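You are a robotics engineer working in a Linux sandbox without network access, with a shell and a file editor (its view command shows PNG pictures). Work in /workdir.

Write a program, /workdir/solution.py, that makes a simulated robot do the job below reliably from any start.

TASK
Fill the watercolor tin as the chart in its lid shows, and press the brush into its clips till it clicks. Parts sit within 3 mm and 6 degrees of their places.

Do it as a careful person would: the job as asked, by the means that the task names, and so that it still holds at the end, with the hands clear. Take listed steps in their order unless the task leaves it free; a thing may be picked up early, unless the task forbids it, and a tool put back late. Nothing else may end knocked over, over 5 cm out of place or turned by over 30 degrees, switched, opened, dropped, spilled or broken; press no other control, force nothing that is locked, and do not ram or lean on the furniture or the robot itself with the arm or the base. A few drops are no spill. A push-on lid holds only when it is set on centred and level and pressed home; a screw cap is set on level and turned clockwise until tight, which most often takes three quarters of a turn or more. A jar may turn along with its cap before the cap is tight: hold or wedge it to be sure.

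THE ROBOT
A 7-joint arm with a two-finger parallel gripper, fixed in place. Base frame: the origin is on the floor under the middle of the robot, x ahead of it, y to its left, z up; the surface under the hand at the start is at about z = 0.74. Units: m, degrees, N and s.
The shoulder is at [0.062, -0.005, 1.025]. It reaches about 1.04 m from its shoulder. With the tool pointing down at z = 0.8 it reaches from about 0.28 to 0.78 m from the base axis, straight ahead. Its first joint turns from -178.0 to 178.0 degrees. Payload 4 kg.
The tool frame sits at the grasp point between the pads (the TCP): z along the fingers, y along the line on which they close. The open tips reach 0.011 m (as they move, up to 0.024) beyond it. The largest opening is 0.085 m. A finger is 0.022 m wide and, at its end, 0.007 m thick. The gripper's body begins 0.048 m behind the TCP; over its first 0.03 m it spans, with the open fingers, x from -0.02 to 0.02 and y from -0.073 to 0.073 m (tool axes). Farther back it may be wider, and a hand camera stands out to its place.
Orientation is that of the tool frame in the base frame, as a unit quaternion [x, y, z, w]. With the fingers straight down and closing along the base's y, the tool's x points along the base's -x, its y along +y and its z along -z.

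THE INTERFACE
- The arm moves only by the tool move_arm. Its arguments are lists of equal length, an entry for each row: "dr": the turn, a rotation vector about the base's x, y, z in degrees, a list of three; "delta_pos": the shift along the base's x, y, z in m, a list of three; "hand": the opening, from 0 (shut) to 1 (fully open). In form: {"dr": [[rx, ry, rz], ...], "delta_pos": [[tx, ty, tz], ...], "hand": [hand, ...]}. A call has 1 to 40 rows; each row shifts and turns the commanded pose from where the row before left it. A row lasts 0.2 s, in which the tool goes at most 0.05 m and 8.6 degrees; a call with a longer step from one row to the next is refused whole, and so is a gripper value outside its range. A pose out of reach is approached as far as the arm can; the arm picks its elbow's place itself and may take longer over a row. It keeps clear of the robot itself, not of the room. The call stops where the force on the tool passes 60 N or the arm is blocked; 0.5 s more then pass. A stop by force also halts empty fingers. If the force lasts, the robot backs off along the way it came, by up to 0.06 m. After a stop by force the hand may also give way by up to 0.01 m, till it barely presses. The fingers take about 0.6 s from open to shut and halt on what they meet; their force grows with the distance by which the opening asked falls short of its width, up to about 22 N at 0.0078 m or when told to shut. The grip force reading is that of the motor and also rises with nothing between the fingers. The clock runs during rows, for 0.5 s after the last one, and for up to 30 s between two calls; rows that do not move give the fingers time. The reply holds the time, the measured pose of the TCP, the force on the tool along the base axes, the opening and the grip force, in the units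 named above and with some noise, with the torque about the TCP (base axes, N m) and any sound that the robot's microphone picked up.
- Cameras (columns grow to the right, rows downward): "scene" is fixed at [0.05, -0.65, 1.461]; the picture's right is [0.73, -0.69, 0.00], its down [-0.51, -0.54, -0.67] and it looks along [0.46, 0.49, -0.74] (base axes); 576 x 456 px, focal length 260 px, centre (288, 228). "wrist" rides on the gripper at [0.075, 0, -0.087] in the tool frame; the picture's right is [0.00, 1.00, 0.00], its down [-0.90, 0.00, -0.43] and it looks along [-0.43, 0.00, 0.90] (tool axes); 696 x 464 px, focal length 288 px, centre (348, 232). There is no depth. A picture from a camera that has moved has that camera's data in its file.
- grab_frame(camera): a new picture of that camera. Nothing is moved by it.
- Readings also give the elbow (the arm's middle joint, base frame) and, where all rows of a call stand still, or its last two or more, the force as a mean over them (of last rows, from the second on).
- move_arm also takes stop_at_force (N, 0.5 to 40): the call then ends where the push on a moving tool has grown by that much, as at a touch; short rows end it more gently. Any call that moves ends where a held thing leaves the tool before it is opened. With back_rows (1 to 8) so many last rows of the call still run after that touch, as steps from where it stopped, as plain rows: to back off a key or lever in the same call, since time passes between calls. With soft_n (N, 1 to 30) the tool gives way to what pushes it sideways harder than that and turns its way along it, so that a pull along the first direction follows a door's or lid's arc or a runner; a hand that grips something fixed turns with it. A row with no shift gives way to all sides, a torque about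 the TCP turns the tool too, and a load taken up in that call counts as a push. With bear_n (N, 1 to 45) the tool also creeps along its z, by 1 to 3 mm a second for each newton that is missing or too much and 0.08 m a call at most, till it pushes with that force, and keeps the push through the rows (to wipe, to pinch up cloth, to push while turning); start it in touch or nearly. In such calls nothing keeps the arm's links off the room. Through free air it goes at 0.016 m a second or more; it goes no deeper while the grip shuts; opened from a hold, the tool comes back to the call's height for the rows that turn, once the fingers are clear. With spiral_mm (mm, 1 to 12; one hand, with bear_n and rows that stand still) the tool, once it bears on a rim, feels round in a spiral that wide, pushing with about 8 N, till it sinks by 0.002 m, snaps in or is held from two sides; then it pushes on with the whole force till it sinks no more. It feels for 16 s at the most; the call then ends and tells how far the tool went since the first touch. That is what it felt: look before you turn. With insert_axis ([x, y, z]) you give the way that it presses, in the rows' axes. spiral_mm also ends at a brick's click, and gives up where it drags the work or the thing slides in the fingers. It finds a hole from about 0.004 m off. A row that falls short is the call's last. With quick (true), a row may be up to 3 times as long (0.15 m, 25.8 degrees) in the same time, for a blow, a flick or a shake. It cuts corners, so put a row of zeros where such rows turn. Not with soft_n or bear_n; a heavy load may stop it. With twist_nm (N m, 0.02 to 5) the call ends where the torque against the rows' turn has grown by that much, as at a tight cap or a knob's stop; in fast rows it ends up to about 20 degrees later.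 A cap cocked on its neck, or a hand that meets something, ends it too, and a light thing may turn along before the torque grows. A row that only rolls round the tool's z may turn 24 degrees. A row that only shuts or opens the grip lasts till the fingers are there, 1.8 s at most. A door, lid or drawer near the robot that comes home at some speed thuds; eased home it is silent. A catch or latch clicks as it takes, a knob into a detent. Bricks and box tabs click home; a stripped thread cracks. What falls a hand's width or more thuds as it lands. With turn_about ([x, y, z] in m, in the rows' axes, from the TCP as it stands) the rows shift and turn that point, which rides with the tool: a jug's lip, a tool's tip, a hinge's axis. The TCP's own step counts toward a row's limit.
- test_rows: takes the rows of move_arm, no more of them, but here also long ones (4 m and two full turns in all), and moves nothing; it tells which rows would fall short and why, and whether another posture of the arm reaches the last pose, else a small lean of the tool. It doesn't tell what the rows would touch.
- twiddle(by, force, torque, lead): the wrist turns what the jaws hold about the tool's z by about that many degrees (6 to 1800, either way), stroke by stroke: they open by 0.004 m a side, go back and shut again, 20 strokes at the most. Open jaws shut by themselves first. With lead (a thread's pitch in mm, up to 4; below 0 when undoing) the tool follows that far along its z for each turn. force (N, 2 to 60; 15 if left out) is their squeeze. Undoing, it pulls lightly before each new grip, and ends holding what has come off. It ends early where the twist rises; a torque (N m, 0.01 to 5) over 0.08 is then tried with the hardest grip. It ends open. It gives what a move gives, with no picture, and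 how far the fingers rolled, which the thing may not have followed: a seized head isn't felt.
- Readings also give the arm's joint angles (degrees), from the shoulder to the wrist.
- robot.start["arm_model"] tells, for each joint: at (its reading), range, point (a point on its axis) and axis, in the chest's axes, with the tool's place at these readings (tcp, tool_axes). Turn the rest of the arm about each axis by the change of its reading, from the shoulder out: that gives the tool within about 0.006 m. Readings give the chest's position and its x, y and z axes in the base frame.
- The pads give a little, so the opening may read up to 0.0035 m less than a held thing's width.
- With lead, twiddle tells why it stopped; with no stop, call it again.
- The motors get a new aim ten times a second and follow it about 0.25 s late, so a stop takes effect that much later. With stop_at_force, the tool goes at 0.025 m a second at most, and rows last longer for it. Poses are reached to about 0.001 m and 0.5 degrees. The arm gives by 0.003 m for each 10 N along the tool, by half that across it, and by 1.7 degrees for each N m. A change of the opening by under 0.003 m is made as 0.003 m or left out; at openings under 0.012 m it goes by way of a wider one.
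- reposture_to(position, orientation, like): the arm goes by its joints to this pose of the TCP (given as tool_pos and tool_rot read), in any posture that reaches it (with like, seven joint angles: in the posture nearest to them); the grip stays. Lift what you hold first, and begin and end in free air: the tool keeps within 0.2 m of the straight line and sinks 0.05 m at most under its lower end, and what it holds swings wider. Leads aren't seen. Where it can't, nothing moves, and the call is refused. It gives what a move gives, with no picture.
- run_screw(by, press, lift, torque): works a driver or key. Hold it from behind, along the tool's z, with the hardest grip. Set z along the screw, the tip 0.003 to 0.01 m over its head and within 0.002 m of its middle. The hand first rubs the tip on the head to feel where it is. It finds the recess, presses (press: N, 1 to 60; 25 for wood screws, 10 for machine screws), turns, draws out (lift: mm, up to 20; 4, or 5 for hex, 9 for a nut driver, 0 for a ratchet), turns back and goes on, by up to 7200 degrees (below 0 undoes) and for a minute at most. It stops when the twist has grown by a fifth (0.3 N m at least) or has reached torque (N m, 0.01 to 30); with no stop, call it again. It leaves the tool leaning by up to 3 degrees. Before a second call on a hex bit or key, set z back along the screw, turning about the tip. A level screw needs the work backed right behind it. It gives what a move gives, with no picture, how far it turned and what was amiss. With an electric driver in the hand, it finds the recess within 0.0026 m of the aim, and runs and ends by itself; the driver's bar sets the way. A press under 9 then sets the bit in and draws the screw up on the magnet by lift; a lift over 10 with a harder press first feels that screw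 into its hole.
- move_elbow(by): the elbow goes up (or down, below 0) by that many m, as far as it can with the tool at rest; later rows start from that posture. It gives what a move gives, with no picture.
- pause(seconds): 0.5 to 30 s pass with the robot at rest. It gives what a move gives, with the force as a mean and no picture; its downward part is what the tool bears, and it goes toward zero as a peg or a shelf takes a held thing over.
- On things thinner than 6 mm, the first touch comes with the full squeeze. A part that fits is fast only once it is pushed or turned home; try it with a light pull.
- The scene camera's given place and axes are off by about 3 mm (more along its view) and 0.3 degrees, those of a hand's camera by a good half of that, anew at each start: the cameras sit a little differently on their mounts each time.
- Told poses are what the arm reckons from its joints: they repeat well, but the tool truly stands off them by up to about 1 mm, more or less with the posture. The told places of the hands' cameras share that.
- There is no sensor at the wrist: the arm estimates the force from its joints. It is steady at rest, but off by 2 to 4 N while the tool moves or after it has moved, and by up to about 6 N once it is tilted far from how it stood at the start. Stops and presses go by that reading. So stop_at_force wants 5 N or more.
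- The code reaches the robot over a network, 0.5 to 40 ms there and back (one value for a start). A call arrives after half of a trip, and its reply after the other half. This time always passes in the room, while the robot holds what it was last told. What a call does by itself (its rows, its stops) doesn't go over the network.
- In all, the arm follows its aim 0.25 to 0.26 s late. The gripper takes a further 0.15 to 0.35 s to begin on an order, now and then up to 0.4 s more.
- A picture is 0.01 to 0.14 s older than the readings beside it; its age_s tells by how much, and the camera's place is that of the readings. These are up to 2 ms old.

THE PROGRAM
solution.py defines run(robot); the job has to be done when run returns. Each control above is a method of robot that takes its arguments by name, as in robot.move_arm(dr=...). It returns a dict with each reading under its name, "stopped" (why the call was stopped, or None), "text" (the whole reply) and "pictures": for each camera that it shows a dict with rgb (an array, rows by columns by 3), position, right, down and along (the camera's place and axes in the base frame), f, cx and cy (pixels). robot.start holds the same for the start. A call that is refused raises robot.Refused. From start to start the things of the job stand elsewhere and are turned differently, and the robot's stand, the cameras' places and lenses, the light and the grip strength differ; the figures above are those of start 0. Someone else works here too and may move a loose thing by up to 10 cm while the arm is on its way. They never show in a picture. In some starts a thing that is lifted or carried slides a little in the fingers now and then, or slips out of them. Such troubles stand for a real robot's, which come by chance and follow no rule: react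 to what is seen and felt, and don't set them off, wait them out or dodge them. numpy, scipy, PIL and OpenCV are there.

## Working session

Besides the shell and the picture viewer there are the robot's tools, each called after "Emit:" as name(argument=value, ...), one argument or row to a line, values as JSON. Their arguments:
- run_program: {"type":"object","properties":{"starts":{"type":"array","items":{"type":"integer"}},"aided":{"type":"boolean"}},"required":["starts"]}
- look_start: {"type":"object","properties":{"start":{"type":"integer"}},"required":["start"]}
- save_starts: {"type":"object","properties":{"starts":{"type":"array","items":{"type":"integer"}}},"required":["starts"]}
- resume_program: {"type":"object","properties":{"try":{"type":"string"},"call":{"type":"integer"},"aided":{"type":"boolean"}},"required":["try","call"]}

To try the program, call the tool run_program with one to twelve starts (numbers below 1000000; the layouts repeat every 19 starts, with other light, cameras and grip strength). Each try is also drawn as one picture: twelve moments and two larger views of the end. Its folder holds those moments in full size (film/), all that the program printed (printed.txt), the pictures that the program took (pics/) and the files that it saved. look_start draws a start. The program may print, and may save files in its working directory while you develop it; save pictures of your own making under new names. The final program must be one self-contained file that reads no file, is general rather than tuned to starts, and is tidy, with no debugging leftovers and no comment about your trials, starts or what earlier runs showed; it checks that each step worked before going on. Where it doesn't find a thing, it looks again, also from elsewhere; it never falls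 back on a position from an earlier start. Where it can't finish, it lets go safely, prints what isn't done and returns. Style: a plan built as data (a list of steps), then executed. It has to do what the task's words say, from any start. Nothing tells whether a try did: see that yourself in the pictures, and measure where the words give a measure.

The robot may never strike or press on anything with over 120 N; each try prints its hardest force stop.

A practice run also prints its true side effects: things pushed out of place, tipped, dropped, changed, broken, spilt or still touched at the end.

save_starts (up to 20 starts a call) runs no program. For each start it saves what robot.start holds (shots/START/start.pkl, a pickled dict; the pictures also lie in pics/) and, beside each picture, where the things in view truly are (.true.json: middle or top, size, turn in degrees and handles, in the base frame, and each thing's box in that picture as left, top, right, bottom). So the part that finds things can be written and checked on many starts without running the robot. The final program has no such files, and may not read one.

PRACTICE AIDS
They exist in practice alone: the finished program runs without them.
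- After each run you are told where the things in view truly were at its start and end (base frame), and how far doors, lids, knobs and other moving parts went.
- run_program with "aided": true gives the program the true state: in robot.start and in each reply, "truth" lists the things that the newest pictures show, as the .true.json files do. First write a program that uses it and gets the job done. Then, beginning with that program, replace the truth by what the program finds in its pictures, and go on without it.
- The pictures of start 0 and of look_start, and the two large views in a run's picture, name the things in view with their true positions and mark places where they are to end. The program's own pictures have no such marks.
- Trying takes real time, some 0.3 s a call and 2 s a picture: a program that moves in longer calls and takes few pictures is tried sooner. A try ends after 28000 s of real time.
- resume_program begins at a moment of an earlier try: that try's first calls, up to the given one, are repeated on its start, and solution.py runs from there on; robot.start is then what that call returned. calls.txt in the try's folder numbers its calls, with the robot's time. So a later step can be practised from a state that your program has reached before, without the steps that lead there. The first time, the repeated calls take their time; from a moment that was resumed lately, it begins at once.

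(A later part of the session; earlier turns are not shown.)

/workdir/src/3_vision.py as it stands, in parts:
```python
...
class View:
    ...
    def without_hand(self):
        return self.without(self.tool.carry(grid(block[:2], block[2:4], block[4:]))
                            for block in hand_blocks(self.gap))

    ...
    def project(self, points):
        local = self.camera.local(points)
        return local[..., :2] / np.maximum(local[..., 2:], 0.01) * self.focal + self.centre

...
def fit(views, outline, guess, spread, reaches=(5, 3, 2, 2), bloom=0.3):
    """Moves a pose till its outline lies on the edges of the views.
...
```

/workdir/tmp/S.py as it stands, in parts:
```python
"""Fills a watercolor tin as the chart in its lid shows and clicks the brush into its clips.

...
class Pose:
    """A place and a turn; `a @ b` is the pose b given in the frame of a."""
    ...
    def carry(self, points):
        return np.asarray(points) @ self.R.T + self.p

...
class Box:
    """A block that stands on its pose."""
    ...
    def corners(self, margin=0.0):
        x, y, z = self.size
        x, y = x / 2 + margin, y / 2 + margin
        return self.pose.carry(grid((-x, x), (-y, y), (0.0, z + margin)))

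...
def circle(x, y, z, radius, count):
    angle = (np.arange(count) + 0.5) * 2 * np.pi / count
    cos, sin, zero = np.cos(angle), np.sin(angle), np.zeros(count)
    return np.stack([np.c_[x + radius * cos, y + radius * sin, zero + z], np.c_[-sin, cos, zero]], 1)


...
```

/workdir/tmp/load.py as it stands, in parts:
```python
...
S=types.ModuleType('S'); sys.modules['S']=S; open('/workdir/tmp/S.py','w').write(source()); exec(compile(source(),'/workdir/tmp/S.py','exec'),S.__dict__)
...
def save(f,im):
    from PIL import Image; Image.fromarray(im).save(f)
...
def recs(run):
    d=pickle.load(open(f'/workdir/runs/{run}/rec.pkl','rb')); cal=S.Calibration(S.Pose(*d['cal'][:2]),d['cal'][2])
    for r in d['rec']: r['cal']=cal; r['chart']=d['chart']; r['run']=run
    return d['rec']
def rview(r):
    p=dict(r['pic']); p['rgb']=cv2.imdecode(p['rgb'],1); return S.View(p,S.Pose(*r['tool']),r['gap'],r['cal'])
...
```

```bash
cd /workdir; ls runs/028_start56/pics | tail -8; cat src/2_things.py
```

```text
626_wrist.json
626_wrist.png
628_wrist.json
628_wrist.png
630_wrist.json
630_wrist.png
632_wrist.json
632_wrist.png
# ---------------------------------------------------------------- the hand

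FULL_OPENING = 0.085
FINGER_WIDTH = 0.022
FINGER_THICKNESS = 0.007
PAD_LENGTH = 0.0375
CAMERA_MOUNT = Pose((0.0753, 0.0, -0.0882), np.array(
    [[0.0, -0.9026, -0.4304], [1.0, 0.0, 0.0], [0.0, -0.4304, 0.9026]]))


def tip_reach(gap):
    """How far the finger tips stand beyond the TCP; they swing on links as they close."""
    return math.sqrt(0.0575 ** 2 - (gap / 2 - 0.0055) ** 2) - 0.033


def hand_blocks(gap):
    """The pads, fingers, links and body as blocks: x from, to, y from, to, z from, to."""
    half, tip = gap / 2, tip_reach(gap)
    side = [(-0.011, 0.011, half, half + FINGER_THICKNESS, tip - PAD_LENGTH, tip),
            (-0.008, 0.008, half + 0.005, half + 0.017, tip - 0.045, tip - 0.012),
            (-0.015, 0.015, half + 0.003, half + 0.030, tip - 0.062, tip - 0.042),
            (-0.018, 0.018, 0.012, half + 0.032, -0.070, tip - 0.050)]
    mirrored = [(x0, x1, -y1, -y0, z0, z1) for x0, x1, y0, y1, z0, z1 in side]
    return side + mirrored + [(-0.020, 0.020, -0.073, 0.073, -0.078, -0.052)]


def pad_outline(gap):
    """The edges along which the pads stand dark against the table."""
    tip, edge, rounding = tip_reach(gap), FINGER_WIDTH / 2, 0.004
    inner, outer, root = gap / 2 + 0.00064, gap / 2 + FINGER_THICKNESS, tip - PAD_LENGTH - 0.0004
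    pad = np.concatenate([
        stroke((edge, inner, tip - rounding), (edge, outer, tip - rounding), 8, 0.5),
        stroke((-edge, inner, tip), (edge, inner, tip), 10, 0.55),
        stroke((-edge, inner, root), (-edge, inner, tip), 16, 0.75),
        stroke((-edge, inner + 0.004, root), (-edge, inner, root), 4, 0.5)])
    return np.concatenate([pad, dark_inside(pad * (1, -1, 1))])


# ---------------------------------------------------------------- the things of the job
# The tin's x runs along the rows toward the cup, its y toward the hinge. Each part's
# frame lies as the tin's when the part is in its place; the jaws close along its y.

TRAY_Z, FLOOR_Z, CHART_Z, CLIP_Z = 0.0123, 0.0053, 0.004, 0.012
TRAY_SIZE = (0.2817, 0.1394)
TIN_SIZE = (0.286, 0.144)
LID_Y = 0.146
COLUMNS_X = [-0.118 + 0.035 * k for k in range(6)]
ROW_Y, END_X, BRUSH_X = 0.041, 0.111, -0.0303
SWATCH_SIZE = (0.0279, 0.034)
SWATCHES = [(x, y) for y in (0.1839, 0.1183) for x in COLUMNS_X]
PAN_RIM = 0.0015
PAINT = grid(np.linspace(-0.008, 0.008, 5), np.linspace(-0.013, 0.013, 7), [0.015])
HANDLE = (-0.0905, 0.0502)
BRISTLES_X = 0.0686
REST_Z = 0.009
BRUSH_BANDS = (0.036, 0.054, 0.071)    # where a stretch of handle, ferrule and bristles begins
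SPONGE_ROUNDING = (0.0015, 0.005)    # of its upper and its lower edges


def pan_outline(view, pose):
    """Both edges of the white rim. From afar blur widens it, and white paint merges with it."""
    rim = max(PAN_RIM, 2.5 * np.linalg.norm(view.camera.p - pose.p) / view.focal)
    outer, middle, inner, paint = (rectangle(0, 0, 0.015, 0.0246 + extra, 0.0366 + extra, 10)
                                   for extra in (rim, 0, -rim, -0.006))
    middle, paint = pose.carry(middle[:, 0]), pose.carry(paint[:, 0])
    if rim > PAN_RIM and np.median(view.read("white", middle) - view.read("white", paint)) < 0.03:
        colour = view.colour(paint)
        if np.ptp(colour) < 0.33 * colour.mean():
            return {"white": outer}
    return {"white": np.concatenate([outer, dark_inside(inner)])}


def cup_outline(view, pose):
    outer, inner = circle(0, 0, 0.018, 0.018, 40), circle(0, 0, 0.018, 0.015, 40)
    return {"white": np.concatenate([outer, dark_inside(inner)])}


def sponge_outline(view, pose):
    """A rounded block: its silhouette, and the creases where a dark side shows below the top.

    The jaws squash it, so between them only its two free ends count.
    """
    sides, (upper, lower) = np.array([0.036, 0.030]), SPONGE_ROUNDING
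    across = np.abs(view.tool.R[:, 1] @ pose.R[:, :2]).argmax()
    edges = rectangle(0, 0, 0, *np.where(np.arange(2) == across, np.minimum(sides, view.gap), sides), 10)
    points, along = edges[(np.abs(edges[:, 1, across]) > 0.5) | (view.gap > sides[across])].swapaxes(0, 1)
    camera, outward = pose.local(view.camera.p), np.cross(along, UP)
    facing = np.sum(outward * unit(camera - points), axis=1, keepdims=True)
    top, foot = points + 0.018 * UP - upper * (outward + UP), points + lower * (UP - outward)
    aside = unit(np.cross(along, camera - top))
    rim, crease = np.where(facing > 0, foot + lower * aside, top + upper * aside), top + upper * unit(outward + UP)
    return {"gold": np.stack([rim, along], 1), "white": np.stack([crease, along], 1)[facing[:, 0] > 0.12]}


def brush_outline(view, pose):
    """The sides and ends of the red handle, and the root of the bristles beyond the ferrule."""
    _, y, z = pose.local(view.camera.p) - (0.0, 0.0, 0.005)
    facing = Pose((0.0, 0.0, 0.005), turn(roll=math.degrees(math.atan2(-y, z))))
    butt, ferrule = HANDLE
    edges = [stroke((butt + 0.011, -0.0048, 0), (ferrule, -0.0048, 0), 20, 0.95),
             stroke((ferrule, 0.0048, 0), (butt + 0.011, 0.0048, 0), 20, 0.95),
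             stroke((butt, 0.002, 0.0018), (butt, -0.002, 0.0018), 6, 0.5),
             stroke((ferrule, -0.003, 0.0046), (ferrule, 0.003, 0.0046), 8),
             stroke((BRISTLES_X, 0.003, 0.004), (BRISTLES_X, -0.003, 0.004), 6)]
    edges = np.concatenate(edges)
    return {"red": np.stack([facing.carry(edges[:, 0]), edges[:, 1] @ facing.R.T], 1)}


@dataclass(frozen=True)
class Kind:
    name: str
    size: tuple
    squeeze: float      # how much less than its width the jaws are asked to open
    tips_at: float      # the height of the finger tips over its foot in a grip
    outline: object     # gives, for a view and a pose, the edges that each channel of the picture shows


PAN = Kind("pan", (0.026, 0.038, 0.015), 0.038, 0.0065, pan_outline)
SPONGE = Kind("sponge", (0.036, 0.030, 0.018), 0.013, 0.0075, sponge_outline)
CUP = Kind("cup", (0.036, 0.036, 0.018), 0.004, 0.0075, cup_outline)
BRUSH = Kind("brush", (0.180, 0.010, 0.010), 0.010, 0.0025, brush_outline)


@dataclass(eq=False)
class Sighting:
    kind: Kind
    pose: Pose
    quality: float = 1.0
    colours: list = field(default_factory=list)
    mottle: float = 0.0
    stray: bool = False     # it lies on the tin, not on the table

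    def unlike(self, swatch):
        return np.percentile([mismatch(colour, swatch) for colour in self.colours], 30)

    @property
    def middle(self):
        return self.pose.carry((0.0, 0.0, self.kind.size[2] / 2))

    @property
    def box(self):
        return Box(self.pose, self.kind.size)


def tin_outline(view, pose):
    wells = [rectangle(x, y, TRAY_Z, 0.029, 0.041, 4) for x in COLUMNS_X for y in (ROW_Y, -ROW_Y)]
    wells += [rectangle(END_X, -ROW_Y, TRAY_Z, 0.039, 0.033, 4), circle(END_X, ROW_Y, TRAY_Z, 0.0196, 16)]
    swatches = [rectangle(x, y, CHART_Z, *SWATCH_SIZE, 3) for x, y in SWATCHES]
    tray = rectangle(0, 0, TRAY_Z, *TRAY_SIZE, 40, 0.95)
    return {"white": np.concatenate([tray, dark_inside(np.concatenate(wells + swatches))])}


def tin_box(tin):
    """The tin with its open lid."""
    return Box(tin @ Pose((0, LID_Y / 2, 0)), (TIN_SIZE[0], TIN_SIZE[1] + LID_Y, TRAY_Z))


def tin_blocks(tin):
    """The tray, the lid's floor and its three outer walls."""
    (length, width), wall = TIN_SIZE, 0.004
    blocks = [(0, 0, length, width + wall, TRAY_Z), (0, LID_Y, length, width, CHART_Z),
              (0, LID_Y + (width - wall) / 2, length, wall, TRAY_Z)]
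    blocks += [(side * (length - wall) / 2, LID_Y, wall, width, TRAY_Z) for side in (1, -1)]
    return [Box(tin @ Pose((x, y, 0)), size) for x, y, *size in blocks]
```

View /workdir/runs/028_start56/pics/626_wrist.png

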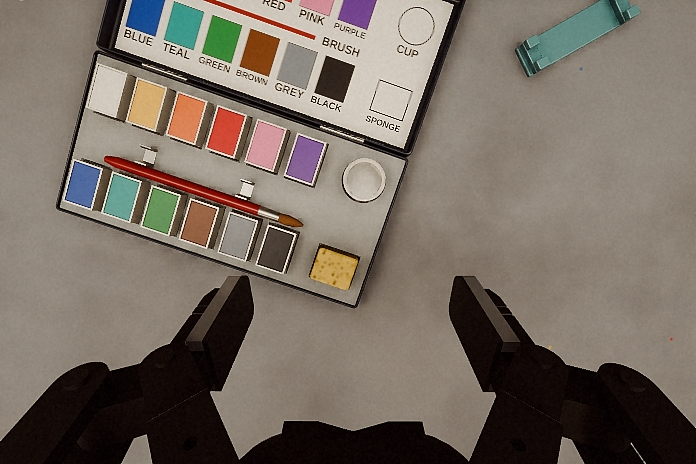

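```bash
cd /workdir; for d in runs/01[5-9]_* runs/02[0-3]_*; do [ -f $d/log.txt ] && echo "$d $(grep -c '==' $d/log.txt) :: $(grep -B40 'SETBACK' $d/log.txt | grep -E '==|SETBACK' | grep -B1 SETBACK | grep -v '^--' | sed 's/.*\] *//; s/watercolor //' | tr '\n' ';' | cut -c1-200)"; done | grep -v injected | tail -60
```

```text
runs/015_start28 5 :: == yellow lifting sponge;SETBACK it does not sit in its place;== yellow lifting sponge;SETBACK it does not sit in its place;== yellow lifting sponge;SETBACK it does not sit in its place;
runs/015_start32 5 :: == yellow lifting sponge;SETBACK the arm was stopped: stopped in row 3: the held thing left the tool; the commanded pose is now the measured one;== yellow lifting sponge;SETBACK the arm was stopped: s
runs/015_start34 5 :: == yellow lifting sponge;SETBACK it does not sit in its place;
runs/015_start35 5 :: == yellow lifting sponge;SETBACK it does not sit in its place;== yellow lifting sponge;SETBACK it does not sit in its place;
runs/015_start36 5 :: == yellow lifting sponge;SETBACK the arm was stopped: stopped in row 4: the held thing left the tool; the commanded pose is now the measured one;
runs/015_start37 5 :: == yellow lifting sponge;SETBACK it does not sit in its place;== yellow lifting sponge;SETBACK it does not sit in its place;
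runs/016_start32 0 :: 
runs/017_start32 0 :: 
runs/018_start32 0 :: 
runs/020_start32 4 :: == yellow lifting sponge;SETBACK it does not sit in its place;
runs/021_start23 16 :: == purple pan;SETBACK it is not between the fingers;
runs/021_start28 15 :: 
runs/021_start32 16 :: == red pan;SETBACK the arm was stopped: stopped in row 3: the held thing left the tool; the commanded pose is now the measured one;
runs/021_start34 16 :: == orange pan;SETBACK it is not between the fingers;
runs/021_start35 16 :: == small mixing cup;SETBACK it does not go into its place;
runs/021_start36 16 :: == brown pan;SETBACK it is not between the fingers;
runs/021_start37 15 :: 
runs/021_start38 16 :: == purple pan;SETBACK the arm was stopped: stopped in row 8: the held thing left the tool; the commanded pose is now the measured one;
runs/022_start38 16 :: == pink pan;SETBACK the arm was stopped: stopped in row 6: the held thing left the tool; the commanded pose is now the measured one;
runs/022_start39 15 :: 
runs/022_start40 20 :: == red pan;SETBACK it is not to be found;== red pan;SETBACK it is not to be found;== red pan;SETBACK it is not to be found;== red pan;SETBACK it is not to be found;== red pan;SETBACK it is not to be f
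runs/022_start41 15 :: 
runs/022_start43 15 :: 
runs/022_start44 15 :: 
runs/022_start45 15 :: 
runs/022_start46 15 :: 
runs/023_start42 15 :: 
runs/023_start47 17 :: == white pan;SETBACK it is not to be found;== white pan;SETBACK it is not to be found;
runs/023_start48 18 :: == white pan;SETBACK it is not to be found;== white pan;SETBACK it is not to be found;== white pan;SETBACK it is not between the fingers;
runs/023_start49 15 :: 
runs/023_start50 21 :: == white pan;SETBACK it is not to be found;== white pan;SETBACK it is not to be found;== white pan;SETBACK it is not to be found;== white pan;SETBACK it is not to be found;== white pan;SETBACK it is n
runs/023_start51 15 :: 
runs/023_start52 15 :: 
runs/023_start53 15 :: 
runs/023_start54 17 :: == white pan;SETBACK it is not between the fingers;== brush;SETBACK the arm was stopped: stopped in row 2: the held thing left the tool; the commanded pose is now the measured one;
runs/023_start55 15 :: 
runs/023_start56 28 :: == white pan;SETBACK it is not between the fingers;== orange pan;SETBACK the arm was stopped: stopped in row 16: the held thing left the tool; the commanded pose is now the measured one;== orange pan;
```

```bash
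cd /workdir; cat src/4_finding.py; sed -n 180,197p src/6_table.py
```

```text
# ---------------------------------------------------------------- finding things

MAP_PLANE, MAP_SIZE, MAP_PITCH = flat(0.62, 0.08, TABLE_Z + 0.006), (280, 540), 0.003
MISMATCH_LIMIT = 0.35


def calibrate(shots):
    """Takes the table's colour, and the camera's seat from where the open pads appear."""
    still = np.median([picture["rgb"] for picture, _, _ in shots], axis=0)
    grey = np.median(still[:len(still) // 2], axis=(0, 1)) + 1
    picture, tool, gap = shots[0]
    view = View({**picture, "rgb": still}, tool, gap, Calibration(Pose(), grey))
    hand, quality = fit([view], lambda *_: {"white": pad_outline(gap)}, view.tool,
                        (3, 3, 3, 0.25, 0.25, 0.25), (9, 6, 4, 2, 2), bloom=0.001)
    correction = view.camera.inverse() @ view.tool @ hand.inverse() @ view.camera
    return Calibration(correction if quality > 0.6 else Pose(), grey)


def table_map(views):
    """The table's brightness from above, the median of the views; the bare top reads 0."""
    layers = []
    for view in views:
        laid, seen = view.from_above(view.channels["white"], MAP_PLANE, MAP_SIZE, MAP_PITCH)
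        layers.append(np.ma.masked_array(laid - math.log(1.25), ~seen))
    return np.ma.median(np.ma.stack(layers), axis=0).filled(0).astype(np.float32)


def paint(image, plane, pitch, box, value):
    """Fills a box's footprint in an image that lies on a plane."""
    cells = plane.local(box.corners())[:, :2] / pitch + (np.array(image.shape[::-1]) - 1) / 2
    cv2.fillConvexPoly(image, cv2.convexHull(np.round(cells * 16).astype(np.int32)), value, shift=4)


def find_tin(views, brightness):
    """Matches a sketch of the open tin to the table's map, then fits its edges."""
    patches = [(0, LID_Y / 2, TIN_SIZE[0] + 0.004, TIN_SIZE[1] + LID_Y + 0.004, -0.5),
               (0, 0, *TRAY_SIZE, 0.2), (0, LID_Y, 0.268, 0.126, 0.5)]
    patches += [(x, y, *SWATCH_SIZE, -0.2) for x, y in SWATCHES]
    smooth, size, matches = cv2.GaussianBlur(brightness, (0, 0), 1.5), (141, 141), []
    for yaw in range(0, 360, 4):
        sketch, tin = np.zeros(size, np.float32), flat(0, 0, 0, yaw) @ Pose((0, -LID_Y / 2, 0))
        for x, y, length, width, value in patches:
            paint(sketch, Pose(), MAP_PITCH, Box(tin @ Pose((x, y, 0)), (length, width, 0)), value)
        scores = cv2.matchTemplate(np.pad(smooth, size[0] // 2), sketch, cv2.TM_CCOEFF)
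        _, score, _, cell = cv2.minMaxLoc(scores)
        middle = on_plane(MAP_PLANE, MAP_SIZE, MAP_PITCH, *cell)
        matches.append((score, tin.shifted((middle[0], middle[1], TABLE_Z))))
    guess = max(matches, key=lambda match: match[0])[1]
    return fit(views, tin_outline, guess, (8, 8, 1, 0.2, 0.2, 3), (8, 6, 4, 3, 2))


def find_card(brightness, tin):
    """For each cell of the map, its distance to the white instruction card or to what lies behind it."""
    levels = np.clip(brightness * 100 + 128, 0, 255).astype(np.uint8)
    lid = tin_box(tin)
    paint(levels, MAP_PLANE, MAP_PITCH, Box(lid.pose, np.add(lid.size, 0.012)), 118)
    bright = (levels > cv2.medianBlur(levels, 41) + 14.0) & (brightness > 0.1)
    _, labels, stats, _ = cv2.connectedComponentsWithStats(bright.astype(np.uint8))
    wide = bright & (stats[labels, cv2.CC_STAT_HEIGHT] * MAP_PITCH > 0.1)
    wide[:, :MAP_SIZE[0] // 2] = False
    behind = np.maximum.accumulate(wide, axis=1)
    return cv2.distanceTransform((~behind).astype(np.uint8), cv2.DIST_L2, 5) * MAP_PITCH


def summits(score, plane, pitch):
    """The local maxima above 0 of a score that lies on a plane, each as its value and its pose."""
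    rows, columns = np.nonzero((score > 0) & (score >= cv2.dilate(score, np.ones((15, 15)))))
    return [(score[row, column], Pose(on_plane(plane, score.shape[::-1], pitch, column, row), plane.R))
            for row, column in zip(rows, columns)]


def highest(peaks):
    """The pose of the highest peak at each spot."""
    poses = []
    for _, pose in sorted(peaks, key=lambda peak: -peak[0]):
        if all(apart(pose, other) > 0.012 for other in poses):
            poses.append(pose)
    return poses


def rim_guesses(view, kind):
    """Where a white rim of the kind's size stands out on all four sides."""
    middle, width = view.ground()
    halves, run, stride = ((16, 16), 8, 45) if kind is CUP else ((12, 18), 18, 7.5)
    size, peaks = (int(width / MM),) * 2, []
    for yaw in np.arange(0, 90, stride):
        plane = flat(middle[0], middle[1], TABLE_Z + kind.size[2], yaw)
        laid, seen = view.from_above(view.channels["white"], plane, size, MM)
        laid[~seen] = 30
        crest = (laid + 2 * cv2.dilate(laid, np.ones((3, 3)))) / 3
        lines = [(cv2.blur(laid, shape), cv2.blur(crest, shape)) for shape in ((1, run), (run, 1))]
        for quarter in (0, 90):
            steps, ridges = [], []
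            for axis, (line, top), half in zip((1, 0), lines, halves[::-1] if quarter else halves):
                for sign in (1, -1):
                    on = np.roll(top, sign * half, axis)
                    within, near, far = (np.roll(line, sign * (half + k), axis) for k in (-3, 3, 6))
                    steps.append(np.where(on < 1, on - np.maximum(near, far - 0.1), -1))
                    ridges.append(np.clip(on - within, 0, 0.3))
            step = np.min(steps, axis=0)
            score = np.where(step > 0.05, step + np.mean(ridges, axis=0), 0).astype(np.float32)
            foot = flat(0, 0, -kind.size[2], quarter)
            peaks += [(value, pose @ foot) for value, pose in summits(score, plane, MM)]
    return highest(peaks)


def patches(view, mask, z):
    """The patches of a mask laid out at a height: middle, long and short side in mm, and turn."""
    middle, width = view.ground()
    plane, size = flat(middle[0], middle[1], z), (int(width / MM),) * 2
    laid, seen = view.from_above(mask.astype(np.float32), plane, size, MM)
    _, labels, stats, _ = cv2.connectedComponentsWithStats(((laid > 0.5) & seen).astype(np.uint8), connectivity=4)
    for label, (left, top, across, down, area) in enumerate(stats):
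        if label and 200 < area < 4000:
            cells = np.argwhere(labels[top:top + down, left:left + across] == label)[:, ::-1] + (left, top)
            cell, sides, yaw = cv2.minAreaRect(cells.astype(np.float32))
            x, y, _ = on_plane(plane, size, MM, *cell)
            yield x, y, max(sides), min(sides), yaw + 90 * (sides[1] > sides[0])


def sponge_guesses(view):
    """Where a yellow patch has about the sponge's size."""
    return [flat(x, y, TABLE_Z, yaw + k) for level in (0.09, 0.25)
            for x, y, long, short, yaw in patches(view, view.channels["yellow"] > level, TABLE_Z + 0.012)
            if 32 < long < 65 and 26 < short < 55 for k in range(0, 180, 30)]


def brush_guesses(view):
    """Where a strip of the handle's size is redder than what lies around it, on the rest or on the table."""
    middle, width = view.ground()
    size, peaks = (int(width / (2 * MM)),) * 2, []
    for yaw in range(0, 180, 3):
        plane = flat(middle[0], middle[1], TABLE_Z + REST_Z + 0.005, yaw)
        laid, seen = view.from_above(view.channels["red"], plane, size, 2 * MM)
        laid = np.clip(laid * seen, 0, 0.4)
        peaks += summits(cv2.blur(laid, (71, 5)) - cv2.blur(laid, (79, 11)) - 0.08, plane, 2 * MM)
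    return [view.nearer(pose, pose.p, rise) @ flat(0, 0, -0.005, flip) @ Pose((-np.mean(HANDLE), 0, 0))
            for pose in highest(peaks) for rise in (0, -REST_Z) for flip in (0, 180)]


def paint_guesses(view):
    """Where an even patch has about the size of a pan's paint; this needs no dark ground."""
    smooth = cv2.GaussianBlur(view.rgb, (0, 0), 0.8)
    rough = cv2.morphologyEx(smooth, cv2.MORPH_GRADIENT, np.ones((3, 3))).mean(axis=2)
    return [flat(x, y, TABLE_Z, yaw + 90) for level in (2, 4)
            for x, y, long, short, yaw in patches(view, rough < level * np.median(rough), TABLE_Z + 0.015)
            if 24 < long < 42 and 13 < short < 28]


GUESSERS = {PAN: lambda view: rim_guesses(view, PAN), CUP: lambda view: rim_guesses(view, CUP),
            SPONGE: sponge_guesses, BRUSH: brush_guesses}


def examine(views, kind, guess, spread, reaches=(4, 3, 2, 2)):
    """Fits a part near a guess and takes its colour."""
    pose, quality = fit(views, kind.outline, guess, spread, reaches)
    top = pose.carry(PAINT)
    views = [view for view in views if view.sees(top).all()] or views
    return Sighting(kind, pose, quality, [view.colour(top) for view in views],
                    min(np.std(view.read("white", top)) for view in views))


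def plausible(views, seen):
    """A pan is filled with even paint, the sponge is yellow, and the brush has a ferrule and brown bristles."""
    def tint(view, channel, points):
        points = seen.pose.carry(points)
        return np.median(view.read(channel, points)) if view.sees(points).mean() > 0.5 else math.nan

    if seen.kind is PAN:
        return seen.quality > (0.4 if seen.mottle < 0.11 else 0.7)
    if seen.kind is SPONGE:
        return seen.quality > 0.6 and any(tint(view, "yellow", PAINT) > 0.08 for view in views)
    if seen.kind is BRUSH:
        handle, ferrule, bristles = (grid(np.linspace(x, x + 0.011, 5), [0], [0.005]) for x in BRUSH_BANDS)
        return seen.quality > 0.65 and any(tint(view, "red", handle) - tint(view, "red", ferrule) > 0.15
                                           and tint(view, "yellow", bristles) > 0.1 for view in views)
    return seen.quality > 0.55


def distinct(sightings):
    """The best sighting of each spot."""
    kept = []
    for seen in sorted(sightings, key=lambda s: -s.quality):
        if all(apart(seen.pose, other.pose) > 0.02 for other in kept):
            kept.append(seen)
    return kept


def find_parts(view, wanted):
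    """The parts that lie on the table at the spots for which `wanted` holds."""
    sightings = [examine([view], kind, guess, (3, 3, 0.7, 0.5, 0.5, 8))
                 for kind, guesser in GUESSERS.items() for guess in guesser(view) if wanted(guess.p)]
    return distinct([seen for seen in sightings if seen.quality > 0.55 and plausible([view], seen)])


def find_strays(views, kind, swatch, wanted):
    """The parts of a kind and colour that may lie raised and askew; several views together tell how."""
    sightings, tried = [], []
    for view in views:
        lowered = view.moved(Pose(-UP * TRAY_Z))
        for guess in GUESSERS[kind](lowered) + (paint_guesses(lowered) if kind is PAN else []):
            guess = guess.shifted(UP * TRAY_Z)
            if kind is PAN and mismatch(view.colour(guess.carry(PAINT)), swatch) > MISMATCH_LIMIT:
                continue
            for rise in (-0.008, 0.0, 0.008):
                start = view.nearer(guess, guess.carry((0, 0, kind.size[2])), rise)
                if wanted(start.p) and all(np.linalg.norm(start.p - other.p) > 0.003
                                           or np.linalg.norm(start.turn_to(other)) > 8 for other in tried):
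                    tried.append(start)
                    sightings.append(examine(views, kind, start, (4, 4, 4, 10, 10, 10), (7, 5, 4, 3, 2, 2)))
    return [seen for seen in sightings if seen.quality > 0.68 and plausible(views, seen) and wanted(seen.pose.p)
            and seen.pose.p[2] > TABLE_Z - 0.002 and (kind is not PAN or seen.unlike(swatch) < MISMATCH_LIMIT)]


def read_chart(views, tin):
    """The colours of the swatches, or None if one of them is in no view."""
    colours = []
    for x, y in SWATCHES:
        patch = tin.carry(grid(np.linspace(-0.008, 0.008, 5) + x, np.linspace(-0.01, 0.01, 5) + y, [CHART_Z]))
        readings = [view.colour(patch) for view in views if view.sees(patch).all()]
        if not readings:
            return None
        colours.append(np.median(readings, axis=0))
    return colours


def mismatch(colour, swatch):
    """How unlike a swatch a pan's paint is. Gloss pales it; shade darkens it and makes it more vivid."""
    glossy = [(swatch ** 2.2 + gloss ** 2.2) ** (1 / 2.2) for gloss in np.linspace(0, 0.7, 8)]
    deepest = min(2.2, swatch.max() / (np.ptp(swatch) + 1e-6))
    vivid = [swatch.max() - k * (swatch.max() - swatch) for k in np.linspace(1, deepest, 5)]
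    light = np.linspace(0.58, 1.12, 10)[:, None]
    misses = np.linalg.norm(light[..., None] * np.array(glossy + vivid) - colour, axis=-1)
    return float((misses + 0.6 * np.maximum(0.88 - light, 0)).min())
                ways.append((abs(to_polar(tool)[3]), place))
        return [place for _, place in sorted(ways, key=lambda way: way[0])]

    def free_spot(self, tool, held, kind):
        """The tool's pose for setting the held part down, level and within easy reach."""
        polar, spots = to_polar(tool), []
        footprint = grid(np.linspace(-0.5, 0.5, 9), (-0.5, 0.5), [0]) * kind.size
        for radius, bearing in itertools.product(np.arange(0.36, 0.69, 0.02), range(-48, 49, 3)):
            part = from_polar(np.r_[radius, bearing, polar[2:]]) @ held
            spot = flat(part.p[0], part.p[1], TABLE_Z, part.yaw)
            goal, boxes = spot @ held.inverse(), self.obstacles(spot.p)
            if abs(spot.p[1]) < 0.39 and reachable(goal) and self.card_room(spot.p) > 0.12:
                room = min([box.distance(spot.carry(footprint)).min() - 0.016 for box in boxes]
                           + [self.room(goal, 0.056, boxes)])
                spots.append((min(room, 0.015) * 40 - apart(goal, tool), goal))
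        if not spots:
            raise Setback("there is no room to set it down")
        return max(spots, key=lambda spot: spot[0])[1]
```

```bash
cd /workdir/tmp; cat load.py; cat ../src/3_vision.py | sed -n 1,110p; cat ../src/1_geometry.py | sed -n 1,141p
```

```text
import glob,pickle,json,numpy as np,cv2
def source(): return ''.join(open(f).read() for f in sorted(glob.glob('/workdir/src/[0-9]*.py')))
import sys,types
S=types.ModuleType('S'); sys.modules['S']=S; open('/workdir/tmp/S.py','w').write(source()); exec(compile(source(),'/workdir/tmp/S.py','exec'),S.__dict__)
def pic(f):
    o=pickle.load(open(f,'rb')); return o['pictures']['wrist'],o.get('gap',o.get('finger_gap',0.0852))
def truth(st):
    d={}
    for cam in ['scene','wrist']:
        for x in json.load(open(f'/workdir/shots/{st}/pics/000_{cam}.true.json'))['things']: d[x['name']]=x
    return d
def canvas(v,k=2,mask=True):
    im=np.clip(v.rgb*150,0,255).astype(np.uint8)
    if mask:
        e=cv2.morphologyEx(v.hidden,cv2.MORPH_GRADIENT,np.ones((2,2)))>0; im[e]=(255,0,255)
    return cv2.resize(im,None,fx=k,fy=k,interpolation=cv2.INTER_CUBIC)
def draw(im,v,outline,pose,k=2,col=(0,255,0),ticks=True):
    P=pose.carry(outline[:,0]); px=v.project(P); al=v.project(P+1e-4*outline[:,1]@pose.R.T)-px; al/=np.linalg.norm(al,axis=1,keepdims=True)+1e-12
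    ac=np.c_[al[:,1],-al[:,0]]
    for p,a in zip(px,ac):
        q=(p+.5)*k-.5
        if not np.all(np.abs(q)<5000): continue
        cv2.circle(im,tuple(np.round(q*16).astype(int)),12,col,-1,cv2.LINE_AA,4)
        if ticks: cv2.line(im,tuple(np.round(q*16).astype(int)),tuple(np.round((q+a*5)*16).astype(int)),col,1,cv2.LINE_AA,4)
def save(f,im):
    from PIL import Image; Image.fromarray(im).save(f)
def tpose(t,h):
    return None
SETS={int(r.split('start')[1]):r for r in sorted(glob.glob('/workdir/runs/00[46]_start*'))}
def told(p): 
    R=S.Rotation.from_matrix(np.c_[p['right'],p['down'],p['along']]).as_matrix(); return S.Pose(p['position'],R)@S.CAMERA_MOUNT.inverse()
def survey(st):
    shots=[(p,told(p),0.0851) for p in [pic(f)[0] for f in sorted(glob.glob(SETS[st]+'/sv*.pkl'))]]
    c=S.calibrate(shots); return [S.View(p,t,g,c).without_hand() for p,t,g in shots],c
def struth(st):
    d=truth(st)
    for f in sorted(glob.glob(SETS[st]+'/sv*.pkl')):
        for x in pickle.load(open(f,'rb')).get('truth',[]): d[x['name']]=x
    return d
np.set_printoptions(suppress=True,linewidth=200)

def kind_of(n): return S.PAN if n.endswith('pan') else S.SPONGE if 'sponge' in n else S.CUP if 'cup' in n else S.BRUSH if 'brush' in n and 'rest' not in n else None
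def recs(run):
    d=pickle.load(open(f'/workdir/runs/{run}/rec.pkl','rb')); cal=S.Calibration(S.Pose(*d['cal'][:2]),d['cal'][2])
    for r in d['rec']: r['cal']=cal; r['chart']=d['chart']; r['run']=run
    return d['rec']
def rview(r):
    p=dict(r['pic']); p['rgb']=cv2.imdecode(p['rgb'],1); return S.View(p,S.Pose(*r['tool']),r['gap'],r['cal'])
def tpose(t):
    return S.flat(t['centre'][0],t['centre'][1],t['centre'][2]-t['size'][2]/2,t.get('yaw',0))
NAMES=[n + ' watercolor pan' for n in 'white yellow orange red pink purple blue teal green brown grey black'.split()] + ['yellow lifting sponge', 'small mixing cup', 'watercolor brush']
# ---------------------------------------------------------------- pictures

@dataclass
class Calibration:
    correction: Pose    # the camera's true pose in its told one
    grey: np.ndarray    # the colour that the table has in the pictures


class View:
    """A picture of the wrist camera with the camera's corrected pose; the table's colour reads 1."""

    def __init__(self, picture, tool, gap, calibration):
        self.gap = gap
        axes = np.column_stack([picture["right"], picture["down"], picture["along"]])
        self.tool = Pose(tool.p, Rotation.from_matrix(axes @ CAMERA_MOUNT.R.T).as_matrix())
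        self.camera = self.tool @ CAMERA_MOUNT @ calibration.correction
        self.focal = picture["f"]
        self.centre = np.array([picture["cx"], picture["cy"]]) - 0.5
        self.hidden = np.ones(picture["rgb"].shape[:2], np.uint8)
        self.hidden[2:-2, 2:-2] = 0
        self.rgb = (np.asarray(picture["rgb"]) / calibration.grey).astype(np.float32)
        red, green, blue = cv2.split(cv2.GaussianBlur(self.rgb, (0, 0), 0.7))
        self.channels = {
            "white": np.log((np.minimum(np.minimum(red, green), blue) + (red + green + blue) / 3) / 2 + 0.25),
            "gold": np.minimum(red, green) - blue,
            "yellow": (np.minimum(red, green) - blue) / (red + 0.3),
            "red": (red - np.maximum(green, blue)) / (red + 0.3)}

    def without(self, bodies):
        """The same view with some convex bodies, each given by its corners, blanked out."""
        view = copy.copy(self)
        view.hidden = self.hidden.copy()
        for corners in bodies:
            hull = cv2.convexHull(np.round(self.project(corners)).astype(np.int32))
            cv2.fillConvexPoly(view.hidden, hull, 1)
            cv2.polylines(view.hidden, [hull], True, 1, 5)
        return view

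    def without_hand(self):
        return self.without(self.tool.carry(grid(block[:2], block[2:4], block[4:]))
                            for block in hand_blocks(self.gap))

    def moved(self, motion):
        view = copy.copy(self)
        view.camera = motion @ self.camera
        return view

    def project(self, points):
        local = self.camera.local(points)
        return local[..., :2] / np.maximum(local[..., 2:], 0.01) * self.focal + self.centre

    def nearer(self, pose, point, rise):
        """The pose raised so that one of its points stays on its line of sight."""
        ray = self.camera.p - point
        return pose.shifted(ray * rise / ray[2])

    def sees(self, points):
        return sample(self.hidden, self.project(points), order=0, outside=1) == 0

    def read(self, channel, points):
        return sample(self.channels[channel], self.project(points))

    def colour(self, points):
        pixels = self.project(points)
        return np.median([sample(self.rgb[..., k], pixels) for k in range(3)], axis=1)

    def from_above(self, image, plane, size, pitch):
        """The image laid out on a plane (column along x, row along y), and where it is seen."""
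        camera = self.camera
        lens = np.array([[self.focal, 0, self.centre[0]], [0, self.focal, self.centre[1]], [0, 0, 1]])
        corner = plane.carry([-(size[0] - 1) / 2 * pitch, -(size[1] - 1) / 2 * pitch, 0])
        mapping = lens @ camera.R.T @ np.column_stack([plane.R[:, :2] * pitch, corner - camera.p])
        laid = cv2.warpPerspective(image, mapping, size, flags=cv2.INTER_LINEAR | cv2.WARP_INVERSE_MAP)
        seen = cv2.warpPerspective(1 - self.hidden, mapping, size,
                                   flags=cv2.INTER_NEAREST | cv2.WARP_INVERSE_MAP)
        ahead = np.add.outer(mapping[2, 1] * np.arange(size[1]), mapping[2, 0] * np.arange(size[0]))
        return laid, (seen > 0) & (ahead + mapping[2, 2] > 0.03)

    def ground(self):
        """A square of the table around what the picture shows: its middle and its width."""
        height = self.camera.p[2] - TABLE_Z
        ray = self.camera.R @ (0.0, -0.2, 1.0)
        return self.camera.p + ray * height / max(-ray[2], 0.5), min(0.8, 2.6 * height)


def sample(image, pixels, order=1, outside=0):
    return map_coordinates(image, [pixels[..., 1], pixels[..., 0]], order=order,
                           cval=outside, prefilter=False)


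def on_plane(plane, size, pitch, column, row):
    return plane.carry([(column - (size[0] - 1) / 2) * pitch, (row - (size[1] - 1) / 2) * pitch, 0])


# ---------------------------------------------------------------- fitting outlines

def match_edges(view, channel, outline, pose, reach):
    """Looks up to `reach` pixels across each visible edge for the step in the picture.

    Gives the edges' points, their normals in the picture, the pixels found and which were found.
    """
    points = pose.carry(outline[:, 0])
    pixels = view.project(points)
    along = view.project(points + 1e-4 * outline[:, 1] @ pose.R.T) - pixels
    along /= np.linalg.norm(along, axis=1, keepdims=True) + 1e-12
    across = np.c_[along[:, 1], -along[:, 0]]
    steps = np.arange(-reach - 0.75, reach + 0.76, 0.25)
    probes = pixels[:, None] + steps[:, None] * across[:, None]
    visible = sample(view.hidden, probes[:, ::4], order=0, outside=1).max(axis=1, initial=0) == 0
    probes, along, across, pixels = probes[visible], along[visible], across[visible], pixels[visible]
"""Fills a watercolor tin as the chart in its lid shows and clicks the brush into its clips.

The wrist camera surveys the table and reads the chart. The job is then built as a list
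of steps, one for each part. A step looks at its part from close by, picks it up, measures
the held part and the tin in one picture, lowers the part into its place and checks it.

Lengths are in metres and angles in degrees. Heights of things count from the table top.
"""
import contextlib
import copy
import functools
import itertools
import math
from dataclasses import dataclass, field, replace

import cv2
import numpy as np
from scipy.ndimage import map_coordinates
from scipy.optimize import linear_sum_assignment
from scipy.spatial.transform import Rotation

MM = 0.001
UP = np.array([0.0, 0.0, 1.0])
TABLE_Z = 0.74


class Setback(Exception):
    """A stage did not work out, so its step has to begin again."""


# ---------------------------------------------------------------- geometry

def wrap(angle, period=360.0):
    return (angle + period / 2) % period - period / 2


def unit(vectors):
    return vectors / np.linalg.norm(vectors, axis=-1, keepdims=True)


def turn(yaw=0.0, pitch=0.0, roll=0.0):
    return Rotation.from_euler("ZYX", [yaw, pitch, roll], degrees=True).as_matrix()


def least_turn(a, b):
    """The smallest rotation that takes the unit vector a to b."""
    axis = np.cross(a, b)
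    sine = np.linalg.norm(axis)
    return Rotation.from_rotvec(axis * math.atan2(sine, np.dot(a, b)) / max(sine, 1e-12))


class Pose:
    """A place and a turn; `a @ b` is the pose b given in the frame of a."""

    def __init__(self, p=(0.0, 0.0, 0.0), R=None):
        self.p = np.array(p, float)
        self.R = np.eye(3) if R is None else np.array(R, float)

    def __matmul__(self, other):
        return Pose(self.p + self.R @ other.p, self.R @ other.R)

    def inverse(self):
        return Pose(-self.p @ self.R, self.R.T)

    def carry(self, points):
        return np.asarray(points) @ self.R.T + self.p

    def local(self, points):
        return (np.asarray(points) - self.p) @ self.R

    def shifted(self, shift):
        return Pose(self.p + shift, self.R)

    def turn_to(self, other):
        return Rotation.from_matrix(other.R @ self.R.T).as_rotvec(degrees=True)

    @property
    def yaw(self):
        return math.degrees(math.atan2(self.R[1, 0], self.R[0, 0]))

    @property
    def tilt(self):
        return math.degrees(math.acos(min(1.0, abs(self.R[2, 2]))))


def flat(x, y, z, yaw=0.0):
    return Pose((x, y, z), turn(yaw))


def apart(a, b):
    """The level distance of two poses."""
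    return float(np.linalg.norm(a.p[:2] - b.p[:2]))


def grid(xs, ys, zs):
    return np.array(list(itertools.product(xs, ys, zs)), float)


@dataclass
class Box:
    """A block that stands on its pose."""
    pose: Pose
    size: tuple

    def corners(self, margin=0.0):
        x, y, z = self.size
        x, y = x / 2 + margin, y / 2 + margin
        return self.pose.carry(grid((-x, x), (-y, y), (0.0, z + margin)))

    def distance(self, points):
        local = self.pose.local(points)
        local[..., :2] = np.abs(local[..., :2])
        over = local - np.multiply(self.size, (0.5, 0.5, 1.0))
        return np.linalg.norm(np.maximum(over, 0), axis=-1) + np.minimum(over.max(axis=-1), 0)


# An outline is an array of edges, each a point and a direction. Seen from the camera,
# the brighter side of an edge lies to its left.

def stroke(a, b, count, span=0.8):
    a, b = np.array(a, float), np.array(b, float)
    along = 0.5 + span / 2 * np.linspace(-1, 1, count)[:, None]
    return np.stack([a + along * (b - a), np.tile((b - a) / np.linalg.norm(b - a), (count, 1))], 1)


def rectangle(x, y, z, length, width, count, span=0.75):
    corners = [(x + i * length / 2, y + j * width / 2, z)
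               for i, j in ((1, -1), (1, 1), (-1, 1), (-1, -1))]
    return np.concatenate([stroke(corners[k - 1], corners[k], count, span) for k in range(4)])


def circle(x, y, z, radius, count):
    angle = (np.arange(count) + 0.5) * 2 * np.pi / count
    cos, sin, zero = np.cos(angle), np.sin(angle), np.zeros(count)
    return np.stack([np.c_[x + radius * cos, y + radius * sin, zero + z], np.c_[-sin, cos, zero]], 1)


def dark_inside(outline):
    return outline * np.array([1.0, -1.0])[:, None]
```

```bash
cd /workdir/tmp; cat > t48.py <<'E'
from load import *
R=recs('028_start56')
print([(r['n'],r['tag']) for r in R])
tiles=[]
for r in R:
    if r['tag'].startswith('tin') and r['n']<=19:
        v=rview(r); tin=S.Pose(*r['tin'])
        tin,q=S.fit([v.without_hand()],S.tin_outline,tin,(3,3,1,.3,.3,1))
        row=[]
        for x in (-0.075,0.015):
            c=v.project(tin.carry([x,0,0.016])); 
            k=8; im=np.clip(v.rgb*150,0,255).astype(np.uint8)
            im=cv2.getRectSubPix(im,(40,40),tuple(map(float,np.round(c)))); im=cv2.resize(im,None,fx=k,fy=k,interpolation=cv2.INTER_CUBIC)
            b=S.Box(tin@S.Pose((x,0,S.TRAY_Z)),(0.010,0.016,0.010)); px=(v.project(b.corners())-np.round(c)+19.5+.5)*k-.5
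            for p in px: cv2.circle(im,tuple(np.round(p).astype(int)),3,(0,255,0),-1)
            row.append(im)
        tiles.append(np.vstack(row))
save('o.png',np.hstack(tiles[:5]))
E
python3 t48.py
```

```text
[(14, 'tin13'), (15, 'tin13'), (16, 'tin13'), (17, 'tin13'), (18, 'tin13'), (19, 'tin13'), (20, 'approach'), (21, 'tin20'), (22, 'tin20'), (23, 'tin20'), (24, 'tin20'), (25, 'tin20'), (26, 'tin20'), (27, 'tin26'), (28, 'tin26'), (29, 'tin26'), (30, 'tin26'), (31, 'tin26'), (32, 'tin26')]
```

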